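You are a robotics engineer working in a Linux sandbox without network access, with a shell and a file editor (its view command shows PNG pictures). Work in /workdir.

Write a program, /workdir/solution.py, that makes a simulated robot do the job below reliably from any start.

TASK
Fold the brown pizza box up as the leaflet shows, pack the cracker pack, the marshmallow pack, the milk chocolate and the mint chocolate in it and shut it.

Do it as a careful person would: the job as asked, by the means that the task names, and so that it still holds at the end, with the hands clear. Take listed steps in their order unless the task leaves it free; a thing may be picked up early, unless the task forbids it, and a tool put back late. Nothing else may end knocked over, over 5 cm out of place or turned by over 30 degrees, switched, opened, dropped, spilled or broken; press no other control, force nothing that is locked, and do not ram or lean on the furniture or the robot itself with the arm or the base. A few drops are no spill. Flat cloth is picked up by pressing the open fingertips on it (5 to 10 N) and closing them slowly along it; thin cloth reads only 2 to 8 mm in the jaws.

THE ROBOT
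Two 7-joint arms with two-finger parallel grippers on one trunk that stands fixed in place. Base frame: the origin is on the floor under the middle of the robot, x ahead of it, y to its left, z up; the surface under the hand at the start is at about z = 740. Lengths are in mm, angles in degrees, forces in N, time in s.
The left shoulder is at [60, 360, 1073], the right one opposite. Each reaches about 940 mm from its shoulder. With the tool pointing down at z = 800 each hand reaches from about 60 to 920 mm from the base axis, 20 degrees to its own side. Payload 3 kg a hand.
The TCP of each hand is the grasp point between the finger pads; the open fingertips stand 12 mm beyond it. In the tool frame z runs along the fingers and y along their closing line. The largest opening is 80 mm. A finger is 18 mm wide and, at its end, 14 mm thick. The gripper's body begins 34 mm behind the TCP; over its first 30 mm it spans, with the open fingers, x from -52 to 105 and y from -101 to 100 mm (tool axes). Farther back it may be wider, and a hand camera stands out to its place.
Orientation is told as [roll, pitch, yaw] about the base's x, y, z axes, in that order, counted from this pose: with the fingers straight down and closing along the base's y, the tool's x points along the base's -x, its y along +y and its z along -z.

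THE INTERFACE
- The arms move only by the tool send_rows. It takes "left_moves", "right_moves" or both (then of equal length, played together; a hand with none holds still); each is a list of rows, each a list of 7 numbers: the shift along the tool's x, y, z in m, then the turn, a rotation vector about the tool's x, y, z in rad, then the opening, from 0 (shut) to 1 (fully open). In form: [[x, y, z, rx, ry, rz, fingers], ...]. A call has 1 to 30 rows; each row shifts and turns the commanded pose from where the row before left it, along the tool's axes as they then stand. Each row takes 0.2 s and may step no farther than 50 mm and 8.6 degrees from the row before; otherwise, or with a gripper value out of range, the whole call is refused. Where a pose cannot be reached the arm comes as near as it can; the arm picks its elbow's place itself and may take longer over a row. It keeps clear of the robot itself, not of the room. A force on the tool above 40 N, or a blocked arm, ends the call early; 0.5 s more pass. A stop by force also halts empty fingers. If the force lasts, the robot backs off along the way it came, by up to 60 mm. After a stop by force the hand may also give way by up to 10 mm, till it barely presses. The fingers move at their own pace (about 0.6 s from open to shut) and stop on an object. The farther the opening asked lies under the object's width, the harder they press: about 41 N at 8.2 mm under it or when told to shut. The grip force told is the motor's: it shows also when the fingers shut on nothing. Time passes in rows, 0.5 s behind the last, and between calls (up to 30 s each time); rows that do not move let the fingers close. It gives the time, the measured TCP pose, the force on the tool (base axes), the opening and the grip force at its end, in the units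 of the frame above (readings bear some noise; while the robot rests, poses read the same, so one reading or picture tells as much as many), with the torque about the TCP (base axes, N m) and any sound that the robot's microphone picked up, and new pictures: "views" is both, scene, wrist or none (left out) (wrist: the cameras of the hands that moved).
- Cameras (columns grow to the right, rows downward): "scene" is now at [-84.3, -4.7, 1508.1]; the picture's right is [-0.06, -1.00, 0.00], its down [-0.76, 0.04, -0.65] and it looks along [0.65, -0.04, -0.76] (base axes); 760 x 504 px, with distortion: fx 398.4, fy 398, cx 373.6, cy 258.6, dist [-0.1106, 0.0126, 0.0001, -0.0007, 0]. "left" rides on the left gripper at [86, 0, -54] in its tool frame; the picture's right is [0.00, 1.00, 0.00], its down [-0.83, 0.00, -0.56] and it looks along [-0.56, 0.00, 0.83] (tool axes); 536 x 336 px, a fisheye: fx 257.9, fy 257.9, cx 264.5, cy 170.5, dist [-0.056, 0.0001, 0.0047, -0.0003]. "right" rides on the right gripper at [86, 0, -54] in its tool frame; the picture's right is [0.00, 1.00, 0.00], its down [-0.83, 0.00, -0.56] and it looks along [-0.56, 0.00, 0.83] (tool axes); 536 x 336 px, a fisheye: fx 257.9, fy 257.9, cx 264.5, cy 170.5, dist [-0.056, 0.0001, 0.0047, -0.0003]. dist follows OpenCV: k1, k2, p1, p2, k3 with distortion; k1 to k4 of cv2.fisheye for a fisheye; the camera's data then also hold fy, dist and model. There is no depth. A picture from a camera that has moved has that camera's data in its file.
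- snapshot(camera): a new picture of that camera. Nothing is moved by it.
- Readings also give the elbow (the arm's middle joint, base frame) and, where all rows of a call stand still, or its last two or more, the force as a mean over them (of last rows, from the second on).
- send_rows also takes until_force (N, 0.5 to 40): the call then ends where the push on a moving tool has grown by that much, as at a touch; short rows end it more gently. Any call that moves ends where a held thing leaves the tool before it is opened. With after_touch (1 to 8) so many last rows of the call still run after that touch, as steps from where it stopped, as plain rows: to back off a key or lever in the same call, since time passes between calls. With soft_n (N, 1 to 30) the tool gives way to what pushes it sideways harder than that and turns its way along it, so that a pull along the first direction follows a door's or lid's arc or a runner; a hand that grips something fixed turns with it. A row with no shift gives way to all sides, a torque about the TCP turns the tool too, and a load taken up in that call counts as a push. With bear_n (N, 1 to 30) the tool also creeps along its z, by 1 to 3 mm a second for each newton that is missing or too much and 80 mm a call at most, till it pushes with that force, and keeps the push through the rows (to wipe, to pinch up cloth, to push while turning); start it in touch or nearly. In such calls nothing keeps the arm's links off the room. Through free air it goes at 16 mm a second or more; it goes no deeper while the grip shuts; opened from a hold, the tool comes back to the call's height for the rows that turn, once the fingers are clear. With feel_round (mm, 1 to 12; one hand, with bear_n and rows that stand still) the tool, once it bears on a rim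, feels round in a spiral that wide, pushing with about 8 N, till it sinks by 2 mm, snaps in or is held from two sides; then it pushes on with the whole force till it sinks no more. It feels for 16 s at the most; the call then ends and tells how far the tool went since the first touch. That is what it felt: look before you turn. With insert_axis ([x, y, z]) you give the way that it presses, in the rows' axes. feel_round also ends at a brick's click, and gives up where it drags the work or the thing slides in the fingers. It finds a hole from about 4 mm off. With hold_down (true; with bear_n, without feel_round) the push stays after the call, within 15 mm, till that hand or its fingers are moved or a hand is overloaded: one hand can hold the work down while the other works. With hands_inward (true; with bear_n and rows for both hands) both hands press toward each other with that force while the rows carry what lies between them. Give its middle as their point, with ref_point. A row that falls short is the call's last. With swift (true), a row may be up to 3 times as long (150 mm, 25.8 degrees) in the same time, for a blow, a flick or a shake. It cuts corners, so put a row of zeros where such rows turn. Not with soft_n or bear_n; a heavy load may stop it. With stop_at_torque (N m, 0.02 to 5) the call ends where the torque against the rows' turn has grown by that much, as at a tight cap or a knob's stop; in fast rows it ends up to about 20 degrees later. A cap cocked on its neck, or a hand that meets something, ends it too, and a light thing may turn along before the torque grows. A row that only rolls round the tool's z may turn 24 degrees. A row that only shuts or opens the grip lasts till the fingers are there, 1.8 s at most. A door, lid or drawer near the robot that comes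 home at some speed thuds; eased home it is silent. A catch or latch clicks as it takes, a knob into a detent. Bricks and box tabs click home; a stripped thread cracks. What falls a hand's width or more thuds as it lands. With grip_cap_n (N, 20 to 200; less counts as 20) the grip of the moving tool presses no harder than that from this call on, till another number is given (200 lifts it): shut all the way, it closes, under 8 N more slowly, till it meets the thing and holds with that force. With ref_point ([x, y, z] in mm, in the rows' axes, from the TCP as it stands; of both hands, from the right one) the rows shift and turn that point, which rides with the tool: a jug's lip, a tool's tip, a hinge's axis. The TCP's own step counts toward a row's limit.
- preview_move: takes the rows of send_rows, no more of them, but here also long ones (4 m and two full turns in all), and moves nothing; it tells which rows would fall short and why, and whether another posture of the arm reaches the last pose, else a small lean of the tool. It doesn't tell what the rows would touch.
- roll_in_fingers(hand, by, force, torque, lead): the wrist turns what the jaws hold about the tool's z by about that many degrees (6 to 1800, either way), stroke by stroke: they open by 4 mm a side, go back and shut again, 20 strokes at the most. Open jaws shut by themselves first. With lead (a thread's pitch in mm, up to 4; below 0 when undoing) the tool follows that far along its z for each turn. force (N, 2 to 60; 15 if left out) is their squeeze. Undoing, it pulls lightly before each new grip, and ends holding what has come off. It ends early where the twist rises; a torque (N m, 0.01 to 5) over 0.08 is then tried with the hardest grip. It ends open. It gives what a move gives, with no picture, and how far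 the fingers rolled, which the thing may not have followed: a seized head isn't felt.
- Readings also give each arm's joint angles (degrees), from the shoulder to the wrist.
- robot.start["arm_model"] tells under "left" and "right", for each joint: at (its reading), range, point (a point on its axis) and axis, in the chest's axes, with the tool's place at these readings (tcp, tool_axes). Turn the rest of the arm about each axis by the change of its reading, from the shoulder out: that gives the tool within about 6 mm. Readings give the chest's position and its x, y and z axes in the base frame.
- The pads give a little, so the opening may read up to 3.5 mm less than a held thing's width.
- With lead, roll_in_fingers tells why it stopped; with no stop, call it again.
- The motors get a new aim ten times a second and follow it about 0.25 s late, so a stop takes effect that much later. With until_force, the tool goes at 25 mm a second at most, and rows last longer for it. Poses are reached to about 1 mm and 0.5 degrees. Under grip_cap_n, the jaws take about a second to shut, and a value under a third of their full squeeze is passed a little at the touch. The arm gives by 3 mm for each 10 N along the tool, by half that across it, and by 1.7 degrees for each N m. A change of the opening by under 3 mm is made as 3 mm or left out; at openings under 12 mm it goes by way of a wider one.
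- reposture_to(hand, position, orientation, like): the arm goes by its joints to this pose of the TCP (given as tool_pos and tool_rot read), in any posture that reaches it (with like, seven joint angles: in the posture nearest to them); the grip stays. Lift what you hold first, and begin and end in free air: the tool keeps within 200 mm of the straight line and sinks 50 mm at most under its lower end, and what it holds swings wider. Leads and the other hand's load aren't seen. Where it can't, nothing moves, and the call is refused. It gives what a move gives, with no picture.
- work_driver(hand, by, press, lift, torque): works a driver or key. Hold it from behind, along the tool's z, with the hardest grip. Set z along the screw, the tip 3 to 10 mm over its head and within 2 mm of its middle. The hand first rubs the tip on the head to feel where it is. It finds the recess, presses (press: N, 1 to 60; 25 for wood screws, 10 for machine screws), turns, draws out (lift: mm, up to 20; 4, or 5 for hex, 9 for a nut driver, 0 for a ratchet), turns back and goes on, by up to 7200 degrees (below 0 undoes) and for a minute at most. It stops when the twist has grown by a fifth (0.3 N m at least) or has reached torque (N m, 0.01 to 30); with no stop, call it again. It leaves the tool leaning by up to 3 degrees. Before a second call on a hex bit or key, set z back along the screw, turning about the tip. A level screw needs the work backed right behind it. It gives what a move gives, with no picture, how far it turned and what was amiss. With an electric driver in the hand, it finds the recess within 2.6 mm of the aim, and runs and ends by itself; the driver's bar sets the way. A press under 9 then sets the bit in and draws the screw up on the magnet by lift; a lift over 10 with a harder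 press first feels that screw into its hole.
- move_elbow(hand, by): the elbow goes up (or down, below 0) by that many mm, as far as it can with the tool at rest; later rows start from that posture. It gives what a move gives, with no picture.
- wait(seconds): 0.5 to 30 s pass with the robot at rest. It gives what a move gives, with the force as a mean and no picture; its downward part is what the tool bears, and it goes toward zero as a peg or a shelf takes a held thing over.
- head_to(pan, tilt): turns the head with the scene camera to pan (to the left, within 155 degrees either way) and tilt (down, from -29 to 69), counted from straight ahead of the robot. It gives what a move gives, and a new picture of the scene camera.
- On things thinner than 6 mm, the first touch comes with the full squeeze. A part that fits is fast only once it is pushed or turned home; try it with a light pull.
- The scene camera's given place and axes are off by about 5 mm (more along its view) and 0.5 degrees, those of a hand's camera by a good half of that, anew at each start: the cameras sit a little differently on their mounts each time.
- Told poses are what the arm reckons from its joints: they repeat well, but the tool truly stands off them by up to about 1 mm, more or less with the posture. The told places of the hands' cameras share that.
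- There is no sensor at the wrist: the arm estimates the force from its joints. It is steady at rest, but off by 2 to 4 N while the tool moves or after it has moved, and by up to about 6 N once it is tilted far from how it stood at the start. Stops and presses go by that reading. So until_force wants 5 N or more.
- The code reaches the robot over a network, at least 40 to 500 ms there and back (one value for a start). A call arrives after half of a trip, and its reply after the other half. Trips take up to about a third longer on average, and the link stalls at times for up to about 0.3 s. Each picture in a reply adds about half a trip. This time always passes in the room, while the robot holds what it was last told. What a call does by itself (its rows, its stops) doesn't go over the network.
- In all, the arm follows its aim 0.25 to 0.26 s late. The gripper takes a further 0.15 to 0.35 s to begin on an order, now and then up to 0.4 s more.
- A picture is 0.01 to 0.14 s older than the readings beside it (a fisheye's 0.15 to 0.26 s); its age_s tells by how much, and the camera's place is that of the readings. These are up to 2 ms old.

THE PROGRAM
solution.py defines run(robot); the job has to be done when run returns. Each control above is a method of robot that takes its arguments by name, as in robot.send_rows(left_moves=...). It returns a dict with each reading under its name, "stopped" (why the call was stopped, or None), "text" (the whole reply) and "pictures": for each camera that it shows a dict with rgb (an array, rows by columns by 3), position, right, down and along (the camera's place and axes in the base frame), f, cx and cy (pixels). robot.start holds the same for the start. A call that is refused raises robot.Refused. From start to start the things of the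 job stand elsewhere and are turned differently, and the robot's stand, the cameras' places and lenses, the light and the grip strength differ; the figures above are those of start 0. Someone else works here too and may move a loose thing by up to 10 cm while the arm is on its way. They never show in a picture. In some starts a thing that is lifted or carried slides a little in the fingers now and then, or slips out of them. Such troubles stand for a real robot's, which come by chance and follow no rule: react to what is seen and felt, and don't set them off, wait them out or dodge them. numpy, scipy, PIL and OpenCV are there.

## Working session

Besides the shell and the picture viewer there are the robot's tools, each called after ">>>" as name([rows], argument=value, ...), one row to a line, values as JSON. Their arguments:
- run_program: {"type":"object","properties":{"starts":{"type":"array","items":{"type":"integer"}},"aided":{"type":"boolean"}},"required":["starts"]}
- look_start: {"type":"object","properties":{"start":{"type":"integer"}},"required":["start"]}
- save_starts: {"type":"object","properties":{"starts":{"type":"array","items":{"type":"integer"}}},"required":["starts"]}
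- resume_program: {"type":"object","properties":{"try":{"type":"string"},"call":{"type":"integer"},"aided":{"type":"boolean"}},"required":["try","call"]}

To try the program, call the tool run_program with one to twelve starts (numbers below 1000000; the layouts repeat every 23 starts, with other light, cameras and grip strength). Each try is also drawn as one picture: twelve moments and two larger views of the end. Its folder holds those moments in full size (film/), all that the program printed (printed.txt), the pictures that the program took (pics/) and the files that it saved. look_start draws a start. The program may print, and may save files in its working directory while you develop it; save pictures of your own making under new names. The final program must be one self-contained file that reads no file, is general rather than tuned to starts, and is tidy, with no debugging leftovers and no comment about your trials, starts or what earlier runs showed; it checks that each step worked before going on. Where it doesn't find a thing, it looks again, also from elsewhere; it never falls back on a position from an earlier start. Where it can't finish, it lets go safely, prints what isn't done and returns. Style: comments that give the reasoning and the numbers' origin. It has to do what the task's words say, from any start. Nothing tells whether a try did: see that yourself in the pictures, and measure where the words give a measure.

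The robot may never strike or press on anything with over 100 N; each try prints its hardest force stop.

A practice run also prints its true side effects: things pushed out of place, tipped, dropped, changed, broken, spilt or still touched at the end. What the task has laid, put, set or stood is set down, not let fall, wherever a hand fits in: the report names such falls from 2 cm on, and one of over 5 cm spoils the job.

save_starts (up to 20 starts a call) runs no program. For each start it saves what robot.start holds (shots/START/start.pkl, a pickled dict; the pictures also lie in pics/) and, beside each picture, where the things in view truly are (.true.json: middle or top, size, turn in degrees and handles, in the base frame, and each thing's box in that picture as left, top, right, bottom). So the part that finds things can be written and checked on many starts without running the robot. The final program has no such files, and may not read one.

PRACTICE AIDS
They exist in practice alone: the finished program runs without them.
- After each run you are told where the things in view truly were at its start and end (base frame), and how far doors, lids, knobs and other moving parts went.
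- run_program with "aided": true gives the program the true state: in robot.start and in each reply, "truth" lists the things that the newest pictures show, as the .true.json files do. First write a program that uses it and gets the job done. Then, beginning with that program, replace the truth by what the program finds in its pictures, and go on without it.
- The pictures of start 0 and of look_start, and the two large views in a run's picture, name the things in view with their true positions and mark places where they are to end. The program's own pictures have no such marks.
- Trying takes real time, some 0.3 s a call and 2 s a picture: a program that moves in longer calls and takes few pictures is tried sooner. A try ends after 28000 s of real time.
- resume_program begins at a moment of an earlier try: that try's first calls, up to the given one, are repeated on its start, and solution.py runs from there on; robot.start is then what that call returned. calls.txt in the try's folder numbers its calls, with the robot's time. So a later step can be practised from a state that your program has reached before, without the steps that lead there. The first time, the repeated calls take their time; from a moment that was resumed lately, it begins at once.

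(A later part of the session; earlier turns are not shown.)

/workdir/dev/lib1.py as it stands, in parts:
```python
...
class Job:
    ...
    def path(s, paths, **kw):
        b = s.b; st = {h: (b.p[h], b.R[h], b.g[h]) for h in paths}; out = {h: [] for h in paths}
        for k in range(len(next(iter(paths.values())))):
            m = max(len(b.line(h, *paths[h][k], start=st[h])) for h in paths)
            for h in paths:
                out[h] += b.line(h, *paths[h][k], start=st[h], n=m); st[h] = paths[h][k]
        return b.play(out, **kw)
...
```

View /workdir/runs/068_start200/film.png

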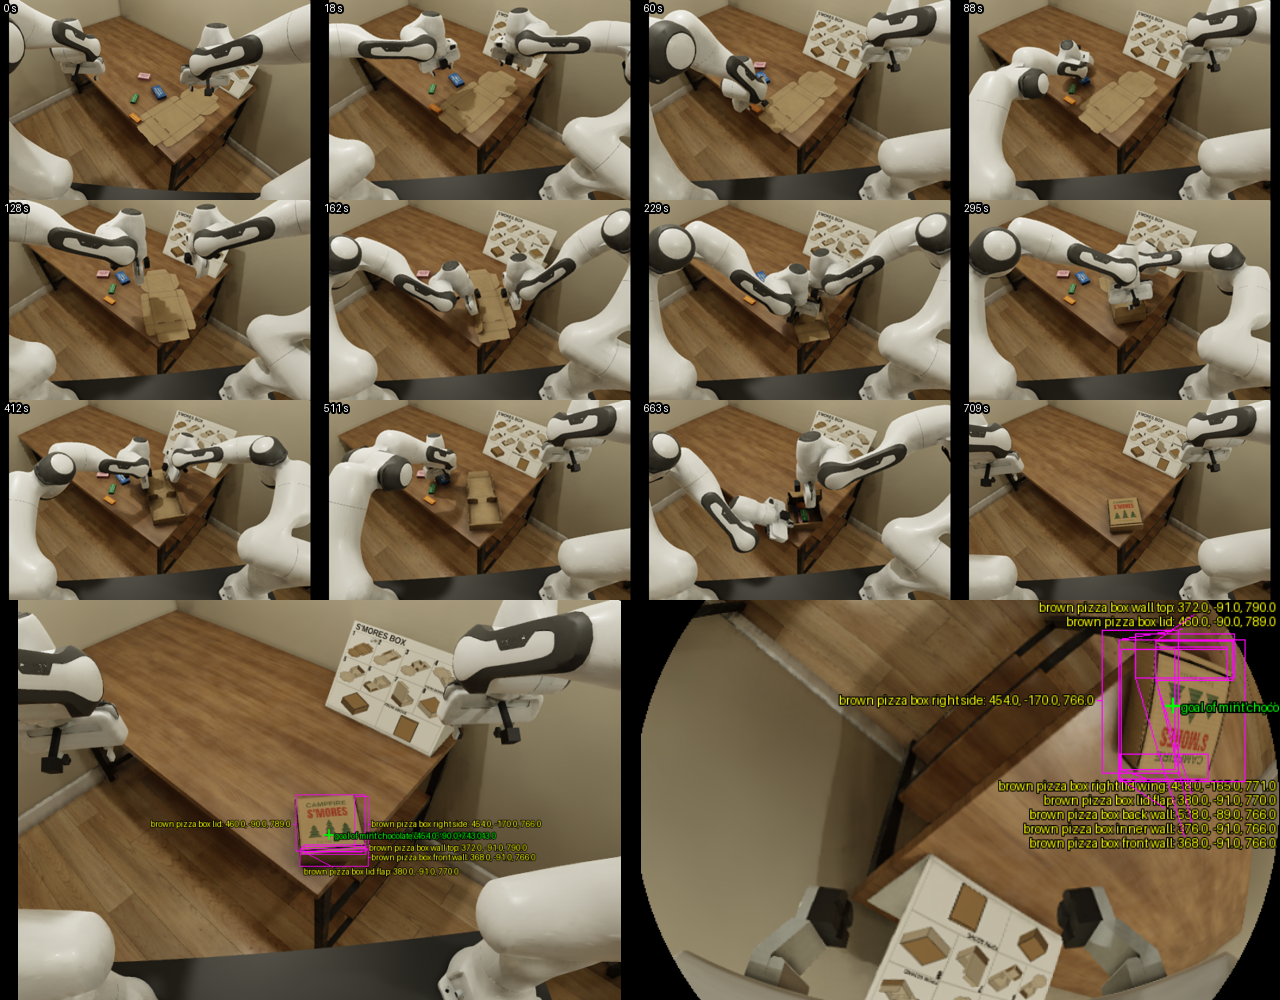

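```bash
cd /workdir; for d in runs/068_*; do echo $d; cat $d/printed.txt; ls $d | tr '\n' ' '; ls $d/pics | wc -l; done; ls runs/068_start200/pics | tail -30; ls runs/068_start200/film
```

```text
runs/068_start200
The box is folded, packed and shut.
calls.txt film film.png pics printed.txt solution.py 94
runs/068_start201
The box is folded, packed and shut.
calls.txt film film.png pics printed.txt solution.py 98
runs/068_start202
The box is folded, packed and shut.
calls.txt film film.png pics printed.txt solution.py 98
runs/068_start203
The box is folded, packed and shut.
calls.txt film film.png pics printed.txt solution.py 116
runs/068_start204
The box is folded, packed and shut.
calls.txt film film.png pics printed.txt solution.py 102
runs/068_start205
The box is folded, packed and shut.
calls.txt film film.png pics printed.txt solution.py 116
runs/068_start206
The box is folded, packed and shut.
calls.txt film film.png pics printed.txt solution.py 98
runs/068_start207
The box is folded, packed and shut.
calls.txt film film.png pics printed.txt solution.py 94
320_left.json
320_left.png
324_left.json
324_left.png
327_left.json
327_left.png
338_left.json
338_left.png
342_left.json
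342_left.png
346_left.json
346_left.png
356_left.json
356_left.png
359_left.json
359_left.png
362_left.json
362_left.png
373_left.json
373_left.png
376_left.json
376_left.png
380_left.json
380_left.png
381_right.json
381_right.png
419_left.json
419_left.png
420_right.json
420_right.png
00_0s.png
01_18s.png
02_60s.png
03_88s.png
04_128s.png
05_162s.png
06_229s.png
07_295s.png
08_412s.png
09_511s.png
10_663s.png
11_709s.png
```

```bash
cd /workdir; cat > dev/endsheet.py <<'E'
import sys,glob,os,cv2,numpy as np
tiles=[]
for d in sorted(glob.glob(f'runs/{sys.argv[1]}_start*')):
    pics=sorted(glob.glob(d+'/pics/*.png'))
    k=int(sys.argv[2]) if len(sys.argv)>2 else -4
    a=cv2.imread(pics[k]); a=cv2.resize(a,(400,250))
    e=cv2.imread(sorted(glob.glob(d+'/film/*.png'))[-1]); h,w=e.shape[:2]
    e=cv2.resize(e,(376,250))
    cv2.putText(a,d[5:]+' '+os.path.basename(pics[k]),(4,14),0,0.45,(0,255,255),1)
    tiles.append(np.hstack([a,e]))
if len(tiles)%2: tiles.append(tiles[0]*0)
cv2.imwrite('/tmp/end.png',np.vstack([np.hstack(tiles[i:i+2]) for i in range(0,len(tiles),2)]))
E
python3 dev/endsheet.py 068 -4
```

```text
(no output)
```

View /tmp/end.png

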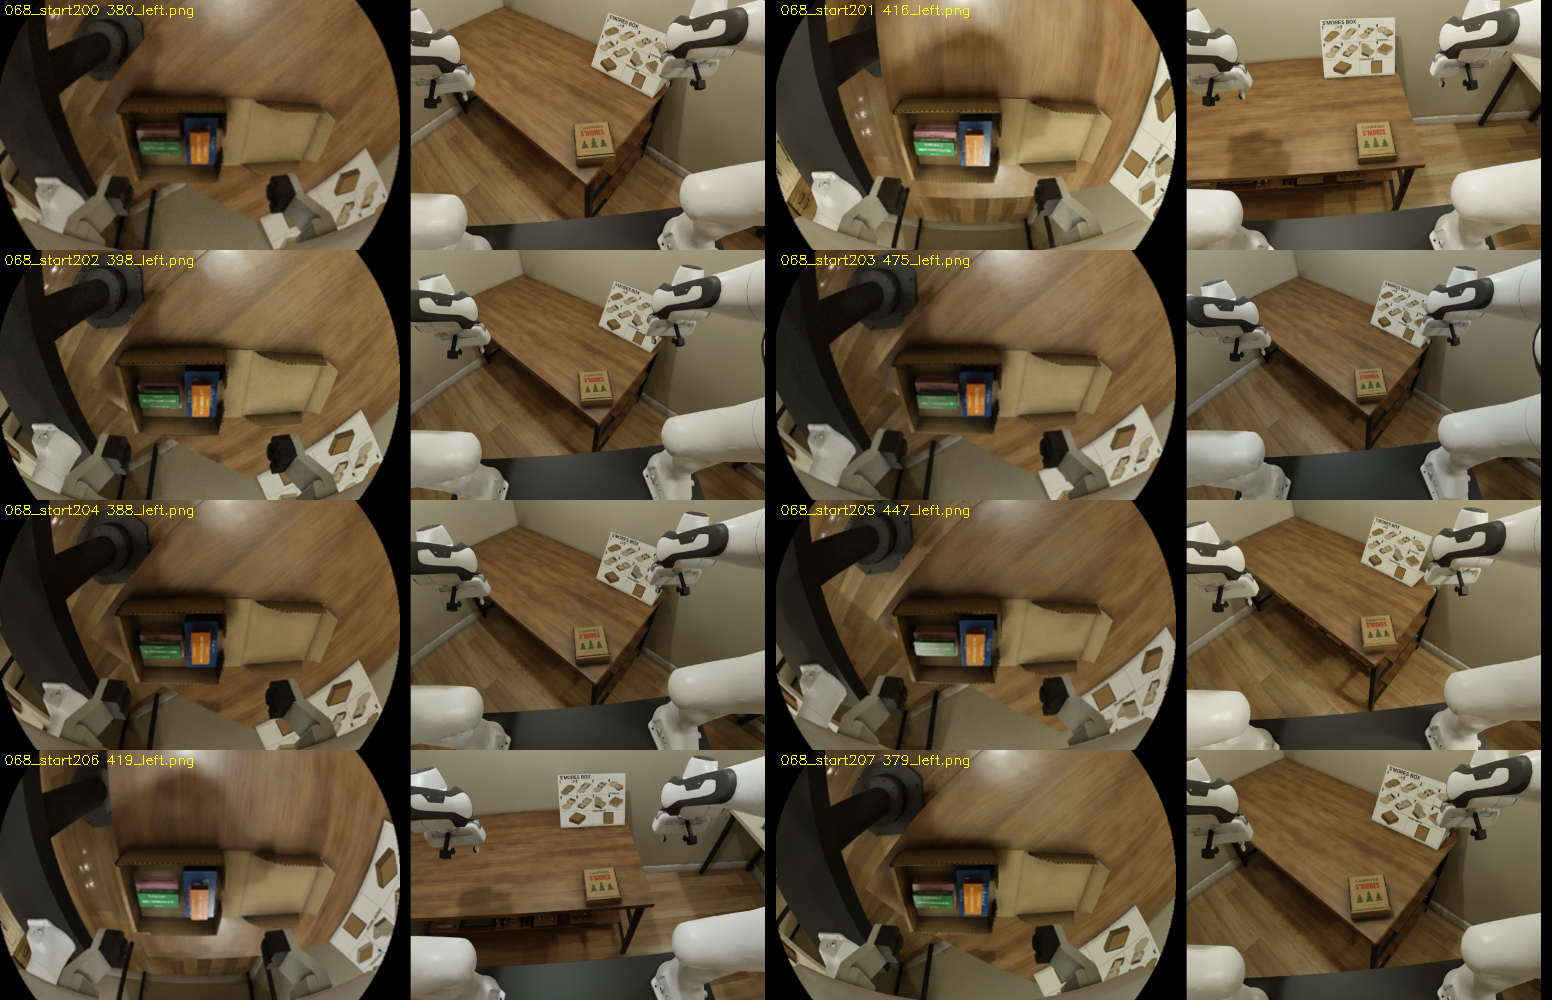

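>>> run_program(starts=[208,209,210,211,212,213,214,215,216,217,218,219])

```text
start 208: the program ran to its end; ended at 860 s after 390 calls; force stops 0; side effects: none; picture: runs/069_start208/film.png
truly, at the start (base frame, mm): brown pizza box middle [545.0, -161.0, 741.0], turned -136.0 degrees; cracker pack middle [886.0, -49.0, 751.0], turned 129.0 degrees; brown pizza box inside top [546.0, -162.0, 743.0], turned -136.0 degrees; marshmallow pack middle [721.0, -16.0, 752.0], turned -139.0 degrees; milk chocolate middle [793.0, -81.0, 748.0], turned -165.0 degrees; mint chocolate middle [739.0, 145.0, 748.0], turned 33.0 degrees; brown pizza box right back ear middle [546.0, -310.0, 741.0], turned to 0.0 degrees (shut 90.0, open 0.0); brown pizza box right lid wing middle [628.0, -379.0, 741.0], turned to 0.0 degrees (shut 90.0, open 0.0); brown pizza box back wall middle [620.0, -239.0, 741.0], turned to -0.0 degrees (shut 90.0, open 0.0); brown pizza box lid middle [692.0, -312.0, 741.0], turned to 0.0 degrees (shut 90.0, open 0.0); brown pizza box right side middle [471.0, -233.0, 741.0], turned to 0.0 degrees (shut 90.0, open 0.0); brown pizza box lid flap middle [761.0, -383.0, 741.0], turned to 0.0 degrees (shut 90.0, open 0.0); brown pizza box left lid wing middle [761.0, -249.0, 741.0], turned to 0.0 degrees (shut 90.0, open 0.0); brown pizza box left front ear middle [541.0, -10.0, 741.0], turned to -0.0 degrees (shut 90.0, open 0.0); brown pizza box left back ear middle [693.0, -166.0, 741.0], turned to 0.0 degrees (shut 90.0, open 0.0); brown pizza box inner wall middle [431.0, -45.0, 741.0], turned to -0.0 degrees (shut 90.0, open 0.0)
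truly, at the end (base frame, mm): brown pizza box inside top [482.0, -173.0, 743.0], turned -89.0 degrees; brown pizza box right lid wing middle [486.0, -248.0, 769.0], turned to 87.7 degrees (shut 90.0, open 0.0); brown pizza box right side middle [481.0, -252.0, 766.0], turned to 89.4 degrees (shut 90.0, open 0.0); brown pizza box lid middle [487.0, -173.0, 788.0], turned to 93.6 degrees (shut 90.0, open 0.0); brown pizza box wall top middle [399.0, -174.0, 790.0], turned to 87.2 degrees (shut 90.0, open 0.0); brown pizza box lid flap middle [407.0, -174.0, 767.0], turned to 86.0 degrees (shut 90.0, open 0.0); brown pizza box inner wall middle [403.0, -174.0, 766.0], turned to 91.9 degrees (shut 90.0, open 0.0); brown pizza box front wall middle [396.0, -174.0, 766.0], turned to 89.4 degrees (shut 90.0, open 0.0); brown pizza box back wall middle [565.0, -171.0, 766.0], turned to 87.4 degrees (shut 90.0, open 0.0); brown pizza box left lid wing middle [483.0, -97.0, 769.0], turned to 87.7 degrees (shut 90.0, open 0.0); brown pizza box left side middle [479.0, -93.0, 766.0], turned to 89.4 degrees (shut 90.0, open 0.0)
truly, parts that move: brown pizza box right back ear turns from 90 (shut) to 0 (open) degrees: 0 at the start, -8.5 to 148.6 on the way, 89.5 at the end; brown pizza box right lid wing turns from 90 (shut) to 0 (open) degrees: 0 at the start, 0 to 150.3 on the way, 87.7 at the end; brown pizza box back wall turns from 90 (shut) to 0 (open) degrees: -0 at the start, -1.1 to 90.5 on the way, 87.4 at the end; brown pizza box lid turns from 90 (shut) to 0 (open) degrees: 0 at the start, -1.1 to 93.6 on the way, 93.6 at the end; brown pizza box right side turns from 90 (shut) to 0 (open) degrees: 0 at the start, 0 to 140.2 on the way, 89.4 at the end; brown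 pizza box lid flap turns from 90 (shut) to 0 (open) degrees: 0 at the start, 0 to 100.8 on the way, 86 at the end; brown pizza box left lid wing turns from 90 (shut) to 0 (open) degrees: 0 at the start, 0 to 151.3 on the way, 87.7 at the end; brown pizza box left front ear turns from 90 (shut) to 0 (open) degrees: -0 at the start, -7.6 to 148.5 on the way, 89.6 at the end
The box is folded, packed and shut.

start 209: the program ran to its end; ended at 936 s after 439 calls; force stops 8, the hardest at 57 N; side effects: none; picture: runs/069_start209/film.png
truly, at the start (base frame, mm): brown pizza box middle [535.0, -146.0, 741.0], turned -136.0 degrees; cracker pack middle [783.0, -79.0, 751.0], turned -4.0 degrees; brown pizza box inside top [536.0, -147.0, 743.0], turned -136.0 degrees; marshmallow pack middle [698.0, 6.0, 752.0], turned 29.0 degrees; milk chocolate middle [615.0, 118.0, 748.0], turned -40.0 degrees; mint chocolate middle [672.0, 251.0, 748.0], turned -32.0 degrees; brown pizza box right side middle [461.0, -218.0, 741.0], turned to 0.0 degrees (shut 90.0, open 0.0); brown pizza box left front ear middle [532.0, 5.0, 741.0], turned to -0.0 degrees (shut 90.0, open 0.0); brown pizza box front wall middle [459.0, -68.0, 741.0], turned to -0.0 degrees (shut 90.0, open 0.0); brown pizza box right front ear middle [384.0, -138.0, 741.0], turned to -0.0 degrees (shut 90.0, open 0.0); brown pizza box back wall middle [610.0, -223.0, 741.0], turned to -0.0 degrees (shut 90.0, open 0.0); brown pizza box right back ear middle [536.0, -295.0, 741.0], turned to 0.0 degrees (shut 90.0, open 0.0); brown pizza box wall top middle [440.0, -48.0, 741.0], turned to -0.0 degrees (shut 90.0, open 0.0); brown pizza box left side middle [609.0, -74.0,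 741.0], turned to 0.0 degrees (shut 90.0, open 0.0); brown pizza box inner wall middle [422.0, -29.0, 741.0], turned to 0.0 degrees (shut 90.0, open 0.0); brown pizza box left back ear middle [684.0, -151.0, 741.0], turned to 0.0 degrees (shut 90.0, open 0.0)
truly, at the end (base frame, mm): brown pizza box middle [405.0, -87.0, 741.0], turned -103.0 degrees; cracker pack middle [446.0, -98.0, 754.0], turned -104.0 degrees; brown pizza box inside top [407.0, -87.0, 743.0], turned -103.0 degrees; marshmallow pack middle [375.0, -79.0, 755.0], turned -14.0 degrees; milk chocolate middle [446.0, -98.0, 773.0], turned -104.0 degrees; mint chocolate middle [378.0, -79.0, 775.0], turned -14.0 degrees; brown pizza box right lid wing middle [468.0, -179.0, 853.0], turned to 88.5 degrees (shut 90.0, open 0.0); brown pizza box lid flap middle [499.0, -109.0, 947.0], turned to -45.1 degrees (shut 90.0, open 0.0); brown pizza box lid middle [504.0, -110.0, 854.0], turned to 55.6 degrees (shut 90.0, open 0.0); brown pizza box right back ear middle [474.0, -156.0, 766.0], turned to 86.5 degrees (shut 90.0, open 0.0); brown pizza box right side middle [387.0, -163.0, 766.0], turned to 89.9 degrees (shut 90.0, open 0.0); brown pizza box back wall middle [504.0, -110.0, 759.0], turned to 46.1 degrees (shut 90.0, open 0.0); brown pizza box left lid wing middle [503.0, -32.0, 853.0], turned to 87.9 degrees (shut 90.0, open 0.0); brown pizza box wall top middle [327.0, -68.0, 789.0], turned to 93.3 degrees (shut 90.0, open 0.0); brown pizza box left back ear middle [497.0, -55.0, 766.0], turned to 87.5 degrees (shut 90.0, open 0.0)
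truly, parts that move: brown pizza box right side turns from 90 (shut) to 0 (open) degrees: 0 at the start, 0 to 143.4 on the way, 89.9 at the end; brown pizza box left front ear turns from 90 (shut) to 0 (open) degrees: -0 at the start, -10.7 to 148.2 on the way, 89.6 at the end; brown pizza box front wall turns from 90 (shut) to 0 (open) degrees: -0 at the start, -0 to 91 on the way, 89.4 at the end; brown pizza box right front ear turns from 90 (shut) to 0 (open) degrees: -0 at the start, -15 to 148.1 on the way, 89.6 at the end; brown pizza box back wall turns from 90 (shut) to 0 (open) degrees: -0 at the start, -0.9 to 90.5 on the way, 46.1 at the end; brown pizza box right back ear turns from 90 (shut) to 0 (open) degrees: 0 at the start, -16 to 148.7 on the way, 86.5 at the end; brown pizza box wall top turns from 90 (shut) to 0 (open) degrees: -0 at the start, -0 to 98.7 on the way, 93.3 at the end; brown pizza box left side turns from 90 (shut) to 0 (open) degrees: 0 at the start, -0.1 to 141.3 on the way, 89.8 at the end
Letting go, since stopped in row 5 (right hand): the force on the tool passed its limit at 57 N (the readings are from after the stop); the commanded pose is now the measured one.
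Letting go, since stopped in row 5 (right hand): the force on the tool passed its limit at 57 N (the readings are from after the stop); the commanded pose is now the measured one.
Stopped at shutting the lid: it did not work in 3 goes.  Not done: shutting the lid.

start 210: the program ran to its end; ended at 820 s after 419 calls; force stops 0; side effects: none; picture: runs/069_start210/film.png
truly, at the start (base frame, mm): brown pizza box middle [552.0, -157.0, 741.0], turned -140.0 degrees; cracker pack middle [835.0, -68.0, 751.0], turned 160.0 degrees; brown pizza box inside top [553.0, -158.0, 743.0], turned -140.0 degrees; marshmallow pack middle [775.0, 40.0, 752.0], turned -31.0 degrees; milk chocolate middle [759.0, 160.0, 748.0], turned 83.0 degrees; mint chocolate middle [669.0, 110.0, 748.0], turned -146.0 degrees; brown pizza box back wall middle [621.0, -240.0, 741.0], turned to -0.0 degrees (shut 90.0, open 0.0); brown pizza box lid middle [687.0, -320.0, 741.0], turned to 0.0 degrees (shut 90.0, open 0.0); brown pizza box right back ear middle [542.0, -306.0, 741.0], turned to 0.0 degrees (shut 90.0, open 0.0); brown pizza box right lid wing middle [617.0, -381.0, 741.0], turned to 0.0 degrees (shut 90.0, open 0.0); brown pizza box left back ear middle [700.0, -174.0, 741.0], turned to 0.0 degrees (shut 90.0, open 0.0); brown pizza box left lid wing middle [761.0, -263.0, 741.0], turned to 0.0 degrees (shut 90.0, open 0.0); brown pizza box lid flap middle [749.0, -396.0, 741.0], turned to 0.0 degrees (shut 90.0, open 0.0); brown pizza box right side middle [473.0, -223.0, 741.0], turned to 0.0 degrees (shut 90.0, open 0.0); brown pizza box left side middle [632.0, -91.0, 741.0], turned to 0.0 degrees (shut 90.0, open 0.0); brown pizza box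 front wall middle [483.0, -73.0, 741.0], turned to -0.0 degrees (shut 90.0, open 0.0)
truly, at the end (base frame, mm): brown pizza box inside top [465.0, -118.0, 743.0], turned -90.0 degrees; brown pizza box right lid wing middle [467.0, -192.0, 769.0], turned to 89.0 degrees (shut 90.0, open 0.0); brown pizza box right side middle [463.0, -197.0, 766.0], turned to 89.4 degrees (shut 90.0, open 0.0); brown pizza box lid middle [470.0, -118.0, 788.0], turned to 93.8 degrees (shut 90.0, open 0.0); brown pizza box wall top middle [382.0, -117.0, 790.0], turned to 85.4 degrees (shut 90.0, open 0.0); brown pizza box back wall middle [548.0, -118.0, 766.0], turned to 87.4 degrees (shut 90.0, open 0.0); brown pizza box lid flap middle [390.0, -117.0, 767.0], turned to 85.9 degrees (shut 90.0, open 0.0); brown pizza box inner wall middle [386.0, -117.0, 766.0], turned to 93.7 degrees (shut 90.0, open 0.0); brown pizza box front wall middle [379.0, -117.0, 766.0], turned to 89.4 degrees (shut 90.0, open 0.0); brown pizza box left lid wing middle [468.0, -42.0, 769.0], turned to 87.8 degrees (shut 90.0, open 0.0)
truly, parts that move: brown pizza box back wall turns from 90 (shut) to 0 (open) degrees: -0 at the start, -1.2 to 90.5 on the way, 87.4 at the end; brown pizza box lid turns from 90 (shut) to 0 (open) degrees: 0 at the start, -1 to 93.8 on the way, 93.8 at the end; brown pizza box right back ear turns from 90 (shut) to 0 (open) degrees: 0 at the start, -6.8 to 148.4 on the way, 89.6 at the end; brown pizza box right lid wing turns from 90 (shut) to 0 (open) degrees: 0 at the start, 0 to 156.5 on the way, 89 at the end; brown pizza box left back ear turns from 90 (shut) to 0 (open) degrees: 0 at the start, -7.6 to 148.2 on the way, 89.6 at the end; brown pizza box left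 lid wing turns from 90 (shut) to 0 (open) degrees: 0 at the start, 0 to 153.4 on the way, 87.8 at the end; brown pizza box lid flap turns from 90 (shut) to 0 (open) degrees: 0 at the start, 0 to 100.2 on the way, 85.9 at the end; brown pizza box right side turns from 90 (shut) to 0 (open) degrees: 0 at the start, 0 to 139.3 on the way, 89.4 at the end
The box is folded, packed and shut.

start 211: the program ran to its end; ended at 867 s after 448 calls; force stops 0; side effects: none; picture: runs/069_start211/film.png
truly, at the start (base frame, mm): brown pizza box middle [614.0, -22.0, 741.0], turned -149.0 degrees; cracker pack middle [879.0, 96.0, 751.0], turned 36.0 degrees; brown pizza box inside top [615.0, -23.0, 743.0], turned -149.0 degrees; marshmallow pack middle [831.0, 203.0, 752.0], turned -106.0 degrees; milk chocolate middle [864.0, -87.0, 748.0], turned 52.0 degrees; mint chocolate middle [667.0, 194.0, 748.0], turned -8.0 degrees; brown pizza box right back ear middle [580.0, -167.0, 741.0], turned to 0.0 degrees (shut 90.0, open 0.0); brown pizza box right lid wing middle [643.0, -254.0, 741.0], turned to 0.0 degrees (shut 90.0, open 0.0); brown pizza box back wall middle [669.0, -115.0, 741.0], turned to -0.0 degrees (shut 90.0, open 0.0); brown pizza box right side middle [525.0, -74.0, 741.0], turned to 0.0 degrees (shut 90.0, open 0.0); brown pizza box lid middle [721.0, -204.0, 741.0], turned to -0.0 degrees (shut 90.0, open 0.0); brown pizza box inner wall middle [531.0, 118.0, 741.0], turned to 0.0 degrees (shut 90.0, open 0.0); brown pizza box wall top middle [545.0, 95.0, 741.0], turned to -0.0 degrees (shut 90.0, open 0.0); brown pizza box front wall middle [559.0, 71.0, 741.0], turned to -0.0 degrees (shut 90.0, open 0.0); brown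 pizza box lid flap middle [771.0, -288.0, 741.0], turned to 0.0 degrees (shut 90.0, open 0.0); brown pizza box left front ear middle [646.0, 125.0, 741.0], turned to -0.0 degrees (shut 90.0, open 0.0)
truly, at the end (base frame, mm): brown pizza box inside top [501.0, 1.0, 743.0], turned -109.0 degrees; brown pizza box right lid wing middle [479.0, -71.0, 770.0], turned to 88.6 degrees (shut 90.0, open 0.0); brown pizza box right side middle [473.0, -74.0, 766.0], turned to 89.3 degrees (shut 90.0, open 0.0); brown pizza box left side middle [526.0, 76.0, 766.0], turned to 89.7 degrees (shut 90.0, open 0.0); brown pizza box left lid wing middle [529.0, 71.0, 770.0], turned to 87.8 degrees (shut 90.0, open 0.0)
truly, parts that move: brown pizza box right back ear turns from 90 (shut) to 0 (open) degrees: 0 at the start, -6.4 to 148 on the way, 89.5 at the end; brown pizza box right lid wing turns from 90 (shut) to 0 (open) degrees: 0 at the start, 0 to 156 on the way, 88.6 at the end; brown pizza box back wall turns from 90 (shut) to 0 (open) degrees: -0 at the start, -1 to 90.5 on the way, 87.4 at the end; brown pizza box right side turns from 90 (shut) to 0 (open) degrees: 0 at the start, 0 to 138.9 on the way, 89.3 at the end; brown pizza box lid turns from 90 (shut) to 0 (open) degrees: -0 at the start, -1.2 to 93.2 on the way, 93.2 at the end; brown pizza box inner wall turns from 90 (shut) to 0 (open) degrees: 0 at the start, 0 to 108.3 on the way, 91.6 at the end; brown pizza box wall top turns from 90 (shut) to 0 (open) degrees: -0 at the start, -0 to 98.6 on the way, 87.6 at the end; brown pizza box front wall turns from 90 (shut) to 0 (open) degrees: -0 at the start, -0 to 91.2 on the way, 89.4 at the end
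The box is folded, packed and shut.

start 212: the program ran to its end; ended at 842 s after 407 calls; force stops 0; side effects: none; picture: runs/069_start212/film.png
truly, at the start (base frame, mm): brown pizza box middle [541.0, -104.0, 741.0], turned -148.0 degrees; cracker pack middle [870.0, -77.0, 751.0], turned 175.0 degrees; brown pizza box inside top [542.0, -106.0, 743.0], turned -148.0 degrees; marshmallow pack middle [750.0, 28.0, 752.0], turned 122.0 degrees; milk chocolate middle [648.0, 97.0, 748.0], turned 11.0 degrees; mint chocolate middle [717.0, 220.0, 748.0], turned -72.0 degrees; brown pizza box back wall middle [598.0, -196.0, 741.0], turned to -0.0 degrees (shut 90.0, open 0.0); brown pizza box left back ear middle [685.0, -142.0, 741.0], turned to 0.0 degrees (shut 90.0, open 0.0); brown pizza box right back ear middle [510.0, -250.0, 741.0], turned to 0.0 degrees (shut 90.0, open 0.0); brown pizza box lid middle [652.0, -284.0, 741.0], turned to 0.0 degrees (shut 90.0, open 0.0); brown pizza box inner wall middle [455.0, 34.0, 741.0], turned to 0.0 degrees (shut 90.0, open 0.0); brown pizza box left front ear middle [570.0, 43.0, 741.0], turned to -0.0 degrees (shut 90.0, open 0.0); brown pizza box left lid wing middle [733.0, -238.0, 741.0], turned to 0.0 degrees (shut 90.0, open 0.0); brown pizza box right lid wing middle [575.0, -336.0, 741.0], turned to 0.0 degrees (shut 90.0, open 0.0); brown pizza box left side middle [628.0, -50.0, 741.0], turned to -0.0 degrees (shut 90.0, open 0.0); brown pizza box right side middle [453.0, -159.0, 741.0], turned to -0.0 degrees (shut 90.0, open 0.0)
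truly, at the end (base frame, mm): brown pizza box inside top [448.0, -71.0, 743.0], turned -90.0 degrees; brown pizza box right side middle [447.0, -150.0, 766.0], turned to 89.4 degrees (shut 90.0, open 0.0); brown pizza box right lid wing middle [451.0, -146.0, 769.0], turned to 88.5 degrees (shut 90.0, open 0.0); brown pizza box lid middle [453.0, -71.0, 788.0], turned to 93.9 degrees (shut 90.0, open 0.0); brown pizza box wall top middle [365.0, -71.0, 790.0], turned to 86.8 degrees (shut 90.0, open 0.0); brown pizza box back wall middle [532.0, -70.0, 766.0], turned to 87.4 degrees (shut 90.0, open 0.0); brown pizza box lid flap middle [374.0, -71.0, 766.0], turned to 85.8 degrees (shut 90.0, open 0.0); brown pizza box inner wall middle [369.0, -71.0, 766.0], turned to 92.3 degrees (shut 90.0, open 0.0); brown pizza box front wall middle [362.0, -71.0, 766.0], turned to 89.4 degrees (shut 90.0, open 0.0)
truly, parts that move: brown pizza box back wall turns from 90 (shut) to 0 (open) degrees: -0 at the start, -1.1 to 90.5 on the way, 87.4 at the end; brown pizza box left back ear turns from 90 (shut) to 0 (open) degrees: 0 at the start, -7.2 to 147.8 on the way, 89.5 at the end; brown pizza box right back ear turns from 90 (shut) to 0 (open) degrees: 0 at the start, -8.8 to 147.5 on the way, 89.5 at the end; brown pizza box lid turns from 90 (shut) to 0 (open) degrees: 0 at the start, -1.2 to 93.9 on the way, 93.9 at the end; brown pizza box inner wall turns from 90 (shut) to 0 (open) degrees: 0 at the start, -0.3 to 108.3 on the way, 92.3 at the end; brown pizza box left front ear turns from 90 (shut) to 0 (open) degrees: -0 at the start, -6.9 to 148.1 on the way, 89.6 at the end; brown pizza box left lid wing turns from 90 (shut) to 0 (open) degrees: 0 at the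 start, 0 to 154.1 on the way, 88.2 at the end; brown pizza box right lid wing turns from 90 (shut) to 0 (open) degrees: 0 at the start, 0 to 154.8 on the way, 88.5 at the end
The box is folded, packed and shut.

start 213: the program ran to its end; ended at 884 s after 373 calls; force stops 0; side effects: none; picture: runs/069_start213/film.png
truly, at the start (base frame, mm): brown pizza box middle [432.0, -208.0, 741.0], turned -96.0 degrees; cracker pack middle [654.0, 169.0, 751.0], turned -7.0 degrees; brown pizza box inside top [433.0, -208.0, 743.0], turned -96.0 degrees; marshmallow pack middle [488.0, 39.0, 752.0], turned 106.0 degrees; milk chocolate middle [623.0, 72.0, 748.0], turned 53.0 degrees; mint chocolate middle [622.0, -10.0, 748.0], turned -4.0 degrees; brown pizza box right back ear middle [528.0, -322.0, 741.0], turned to 0.0 degrees (shut 90.0, open 0.0); brown pizza box right lid wing middle [635.0, -323.0, 741.0], turned to 0.0 degrees (shut 90.0, open 0.0); brown pizza box back wall middle [540.0, -219.0, 741.0], turned to -0.0 degrees (shut 90.0, open 0.0); brown pizza box lid middle [642.0, -230.0, 741.0], turned to 0.0 degrees (shut 90.0, open 0.0); brown pizza box right side middle [421.0, -311.0, 741.0], turned to 0.0 degrees (shut 90.0, open 0.0); brown pizza box left back ear middle [550.0, -117.0, 741.0], turned to 0.0 degrees (shut 90.0, open 0.0); brown pizza box left lid wing middle [655.0, -138.0, 741.0], turned to 0.0 degrees (shut 90.0, open 0.0); brown pizza box lid flap middle [740.0, -240.0, 741.0], turned to 0.0 degrees (shut 90.0, open 0.0); brown pizza box left side middle [442.0, -105.0, 741.0], turned to 0.0 degrees (shut 90.0, open 0.0); brown pizza box right front ear middle [312.0, -299.0, 741.0], turned to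 -0.0 degrees (shut 90.0, open 0.0)
truly, at the end (base frame, mm): brown pizza box inside top [425.0, -58.0, 743.0], turned -89.0 degrees; brown pizza box right side middle [424.0, -137.0, 766.0], turned to 89.5 degrees (shut 90.0, open 0.0); brown pizza box right lid wing middle [429.0, -133.0, 768.0], turned to 88.9 degrees (shut 90.0, open 0.0); brown pizza box lid middle [431.0, -58.0, 787.0], turned to 94.3 degrees (shut 90.0, open 0.0); brown pizza box back wall middle [509.0, -57.0, 766.0], turned to 87.5 degrees (shut 90.0, open 0.0); brown pizza box wall top middle [343.0, -59.0, 790.0], turned to 88.2 degrees (shut 90.0, open 0.0)
truly, parts that move: brown pizza box right back ear turns from 90 (shut) to 0 (open) degrees: 0 at the start, -8.5 to 148.2 on the way, 89.5 at the end; brown pizza box right lid wing turns from 90 (shut) to 0 (open) degrees: 0 at the start, 0 to 154.5 on the way, 88.9 at the end; brown pizza box back wall turns from 90 (shut) to 0 (open) degrees: -0 at the start, -1.1 to 90.5 on the way, 87.5 at the end; brown pizza box lid turns from 90 (shut) to 0 (open) degrees: 0 at the start, -1.2 to 94.3 on the way, 94.3 at the end; brown pizza box right side turns from 90 (shut) to 0 (open) degrees: 0 at the start, 0 to 140.2 on the way, 89.5 at the end; brown pizza box left back ear turns from 90 (shut) to 0 (open) degrees: 0 at the start, -6.8 to 147.7 on the way, 89.5 at the end; brown pizza box left lid wing turns from 90 (shut) to 0 (open) degrees: 0 at the start, 0 to 152.7 on the way, 88.2 at the end; brown pizza box lid flap turns from 90 (shut) to 0 (open) degrees: 0 at the start, 0 to 98.9 on the way, 85.4 at the end
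The box is folded, packed and shut.

start 214: the program ran to its end; ended at 861 s after 472 calls; force stops 0; side effects: none; picture: runs/069_start214/film.png
truly, at the start (base frame, mm): brown pizza box middle [477.0, -105.0, 741.0], turned -115.0 degrees; cracker pack middle [626.0, 87.0, 751.0], turned 32.0 degrees; brown pizza box inside top [478.0, -106.0, 743.0], turned -115.0 degrees; marshmallow pack middle [813.0, -53.0, 752.0], turned -144.0 degrees; milk chocolate middle [682.0, 214.0, 748.0], turned 166.0 degrees; mint chocolate middle [564.0, 139.0, 748.0], turned -133.0 degrees; brown pizza box back wall middle [574.0, -152.0, 741.0], turned to -0.0 degrees (shut 90.0, open 0.0); brown pizza box right back ear middle [530.0, -244.0, 741.0], turned to 0.0 degrees (shut 90.0, open 0.0); brown pizza box lid middle [668.0, -196.0, 741.0], turned to 0.0 degrees (shut 90.0, open 0.0); brown pizza box right lid wing middle [630.0, -281.0, 741.0], turned to 0.0 degrees (shut 90.0, open 0.0); brown pizza box right side middle [432.0, -198.0, 741.0], turned to 0.0 degrees (shut 90.0, open 0.0); brown pizza box left back ear middle [618.0, -58.0, 741.0], turned to 0.0 degrees (shut 90.0, open 0.0); brown pizza box left lid wing middle [710.0, -113.0, 741.0], turned to 0.0 degrees (shut 90.0, open 0.0); brown pizza box left side middle [521.0, -12.0, 741.0], turned to 0.0 degrees (shut 90.0, open 0.0); brown pizza box lid flap middle [756.0, -238.0, 741.0], turned to 0.0 degrees (shut 90.0, open 0.0); brown pizza box front wall middle [379.0, -58.0, 741.0], turned to -0.0 degrees (shut 90.0, open 0.0)
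truly, at the end (base frame, mm): brown pizza box inside top [440.0, -79.0, 743.0], turned -91.0 degrees; brown pizza box right lid wing middle [442.0, -155.0, 769.0], turned to 87.8 degrees (shut 90.0, open 0.0); brown pizza box right side middle [438.0, -159.0, 766.0], turned to 89.4 degrees (shut 90.0, open 0.0); brown pizza box lid middle [446.0, -79.0, 788.0], turned to 93.9 degrees (shut 90.0, open 0.0); brown pizza box wall top middle [357.0, -79.0, 790.0], turned to 85.1 degrees (shut 90.0, open 0.0); brown pizza box back wall middle [524.0, -80.0, 766.0], turned to 87.5 degrees (shut 90.0, open 0.0); brown pizza box lid flap middle [366.0, -79.0, 766.0], turned to 85.8 degrees (shut 90.0, open 0.0); brown pizza box inner wall middle [361.0, -79.0, 766.0], turned to 94.0 degrees (shut 90.0, open 0.0); brown pizza box front wall middle [354.0, -79.0, 766.0], turned to 89.4 degrees (shut 90.0, open 0.0)
truly, parts that move: brown pizza box back wall turns from 90 (shut) to 0 (open) degrees: -0 at the start, -1.1 to 90.5 on the way, 87.5 at the end; brown pizza box right back ear turns from 90 (shut) to 0 (open) degrees: 0 at the start, -6.8 to 148 on the way, 89.5 at the end; brown pizza box lid turns from 90 (shut) to 0 (open) degrees: 0 at the start, -1 to 93.9 on the way, 93.9 at the end; brown pizza box right lid wing turns from 90 (shut) to 0 (open) degrees: 0 at the start, 0 to 154.2 on the way, 87.8 at the end; brown pizza box right side turns from 90 (shut) to 0 (open) degrees: 0 at the start, 0 to 139.2 on the way, 89.4 at the end; brown pizza box left back ear turns from 90 (shut) to 0 (open) degrees: 0 at the start, -7.7 to 147.9 on the way, 89.6 at the end; brown pizza box left lid wing turns from 90 (shut) to 0 (open) degrees: 0 at the start, 0 to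 156.6 on the way, 89 at the end; brown pizza box left side turns from 90 (shut) to 0 (open) degrees: 0 at the start, 0 to 139.8 on the way, 89.4 at the end
The box is folded, packed and shut.

start 215: the program ran to its end; ended at 766 s after 392 calls; force stops 0; side effects: none; picture: runs/069_start215/film.png
truly, at the start (base frame, mm): brown pizza box middle [574.0, -74.0, 741.0], turned -132.0 degrees; cracker pack middle [624.0, 204.0, 751.0], turned -176.0 degrees; brown pizza box inside top [575.0, -75.0, 743.0], turned -132.0 degrees; marshmallow pack middle [767.0, 38.0, 752.0], turned 145.0 degrees; milk chocolate middle [710.0, 141.0, 748.0], turned -150.0 degrees; mint chocolate middle [826.0, 150.0, 748.0], turned 108.0 degrees; brown pizza box right back ear middle [586.0, -222.0, 741.0], turned to 0.0 degrees (shut 90.0, open 0.0); brown pizza box right side middle [505.0, -151.0, 741.0], turned to 0.0 degrees (shut 90.0, open 0.0); brown pizza box back wall middle [655.0, -146.0, 741.0], turned to -0.0 degrees (shut 90.0, open 0.0); brown pizza box right lid wing middle [673.0, -286.0, 741.0], turned to 0.0 degrees (shut 90.0, open 0.0); brown pizza box left front ear middle [560.0, 76.0, 741.0], turned to -0.0 degrees (shut 90.0, open 0.0); brown pizza box lid middle [732.0, -214.0, 741.0], turned to 0.0 degrees (shut 90.0, open 0.0); brown pizza box right front ear middle [423.0, -78.0, 741.0], turned to -0.0 degrees (shut 90.0, open 0.0); brown pizza box inner wall middle [452.0, 34.0, 741.0], turned to 0.0 degrees (shut 90.0, open 0.0); brown pizza box front wall middle [493.0, -2.0, 741.0], turned to -0.0 degrees (shut 90.0, open 0.0); brown pizza box left back ear middle [723.0, -68.0, 741.0], turned to 0.0 degrees (shut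 90.0, open 0.0)
truly, at the end (base frame, mm): brown pizza box inside top [459.0, -90.0, 743.0], turned -89.0 degrees; brown pizza box right lid wing middle [463.0, -165.0, 769.0], turned to 88.1 degrees (shut 90.0, open 0.0); brown pizza box right side middle [458.0, -169.0, 766.0], turned to 89.4 degrees (shut 90.0, open 0.0); brown pizza box lid middle [465.0, -90.0, 788.0], turned to 93.7 degrees (shut 90.0, open 0.0); brown pizza box wall top middle [377.0, -91.0, 790.0], turned to 87.9 degrees (shut 90.0, open 0.0); brown pizza box back wall middle [543.0, -89.0, 766.0], turned to 87.4 degrees (shut 90.0, open 0.0); brown pizza box lid flap middle [385.0, -91.0, 767.0], turned to 86.0 degrees (shut 90.0, open 0.0); brown pizza box inner wall middle [381.0, -91.0, 766.0], turned to 91.2 degrees (shut 90.0, open 0.0); brown pizza box front wall middle [373.0, -91.0, 766.0], turned to 89.4 degrees (shut 90.0, open 0.0)
truly, parts that move: brown pizza box right back ear turns from 90 (shut) to 0 (open) degrees: 0 at the start, -10.3 to 148 on the way, 89.5 at the end; brown pizza box right side turns from 90 (shut) to 0 (open) degrees: 0 at the start, 0 to 141 on the way, 89.4 at the end; brown pizza box back wall turns from 90 (shut) to 0 (open) degrees: -0 at the start, -1.1 to 90.5 on the way, 87.4 at the end; brown pizza box right lid wing turns from 90 (shut) to 0 (open) degrees: 0 at the start, 0 to 153.7 on the way, 88.1 at the end; brown pizza box left front ear turns from 90 (shut) to 0 (open) degrees: -0 at the start, -8.5 to 148.1 on the way, 89.6 at the end; brown pizza box lid turns from 90 (shut) to 0 (open) degrees: 0 at the start, -1.2 to 93.7 on the way, 93.7 at the end; brown pizza box right front ear turns from 90 (shut) to 0 (open) degrees: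 -0 at the start, -10.1 to 148 on the way, 89.6 at the end; brown pizza box inner wall turns from 90 (shut) to 0 (open) degrees: 0 at the start, 0 to 106.6 on the way, 91.2 at the end
The box is folded, packed and shut.

start 216: the program ran to its end; ended at 792 s after 409 calls; force stops 0; side effects: none; picture: runs/069_start216/film.png
truly, at the start (base frame, mm): brown pizza box middle [547.0, -148.0, 741.0], turned -144.0 degrees; cracker pack middle [915.0, -170.0, 751.0], turned -159.0 degrees; brown pizza box inside top [548.0, -149.0, 743.0], turned -144.0 degrees; marshmallow pack middle [836.0, -78.0, 752.0], turned -6.0 degrees; milk chocolate middle [663.0, -15.0, 748.0], turned -29.0 degrees; mint chocolate middle [708.0, 114.0, 748.0], turned -8.0 degrees; brown pizza box right back ear middle [525.0, -295.0, 741.0], turned to 0.0 degrees (shut 90.0, open 0.0); brown pizza box right side middle [463.0, -208.0, 741.0], turned to 0.0 degrees (shut 90.0, open 0.0); brown pizza box back wall middle [610.0, -236.0, 741.0], turned to -0.0 degrees (shut 90.0, open 0.0); brown pizza box right lid wing middle [595.0, -377.0, 741.0], turned to 0.0 degrees (shut 90.0, open 0.0); brown pizza box left front ear middle [567.0, 1.0, 741.0], turned to -0.0 degrees (shut 90.0, open 0.0); brown pizza box lid middle [669.0, -320.0, 741.0], turned to 0.0 degrees (shut 90.0, open 0.0); brown pizza box right front ear middle [399.0, -118.0, 741.0], turned to -0.0 degrees (shut 90.0, open 0.0); brown pizza box left side middle [631.0, -88.0, 741.0], turned to 0.0 degrees (shut 90.0, open 0.0); brown pizza box front wall middle [484.0, -60.0, 741.0], turned to -0.0 degrees (shut 90.0, open 0.0); brown pizza box left back ear middle [693.0, -176.0, 741.0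], turned to 0.0 degrees (shut 90.0, open 0.0)
truly, at the end (base frame, mm): brown pizza box inside top [485.0, -172.0, 743.0], turned -89.0 degrees; brown pizza box right lid wing middle [488.0, -247.0, 769.0], turned to 87.8 degrees (shut 90.0, open 0.0); brown pizza box right side middle [484.0, -251.0, 766.0], turned to 89.4 degrees (shut 90.0, open 0.0); brown pizza box lid middle [490.0, -172.0, 788.0], turned to 93.9 degrees (shut 90.0, open 0.0); brown pizza box wall top middle [402.0, -173.0, 790.0], turned to 86.7 degrees (shut 90.0, open 0.0); brown pizza box lid flap middle [410.0, -173.0, 766.0], turned to 85.7 degrees (shut 90.0, open 0.0); brown pizza box inner wall middle [406.0, -173.0, 766.0], turned to 92.5 degrees (shut 90.0, open 0.0); brown pizza box front wall middle [398.0, -173.0, 766.0], turned to 89.4 degrees (shut 90.0, open 0.0); brown pizza box back wall middle [568.0, -171.0, 766.0], turned to 87.5 degrees (shut 90.0, open 0.0); brown pizza box left lid wing middle [486.0, -97.0, 769.0], turned to 87.8 degrees (shut 90.0, open 0.0); brown pizza box left side middle [482.0, -93.0, 766.0], turned to 89.4 degrees (shut 90.0, open 0.0)
truly, parts that move: brown pizza box right back ear turns from 90 (shut) to 0 (open) degrees: 0 at the start, -7.8 to 147.7 on the way, 89.5 at the end; brown pizza box right side turns from 90 (shut) to 0 (open) degrees: 0 at the start, 0 to 139.8 on the way, 89.4 at the end; brown pizza box back wall turns from 90 (shut) to 0 (open) degrees: -0 at the start, -1.1 to 90.5 on the way, 87.5 at the end; brown pizza box right lid wing turns from 90 (shut) to 0 (open) degrees: 0 at the start, 0 to 152.3 on the way, 87.8 at the end; brown pizza box left front ear turns from 90 (shut) to 0 (open) degrees: -0 at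 the start, -8.5 to 147.9 on the way, 89.6 at the end; brown pizza box lid turns from 90 (shut) to 0 (open) degrees: 0 at the start, -1 to 93.9 on the way, 93.9 at the end; brown pizza box right front ear turns from 90 (shut) to 0 (open) degrees: -0 at the start, -7.5 to 147.6 on the way, 89.6 at the end; brown pizza box left side turns from 90 (shut) to 0 (open) degrees: 0 at the start, 0 to 140.3 on the way, 89.4 at the end
The box is folded, packed and shut.

start 217: the program ran to its end; ended at 722 s after 381 calls; force stops 0; side effects: none; picture: runs/069_start217/film.png
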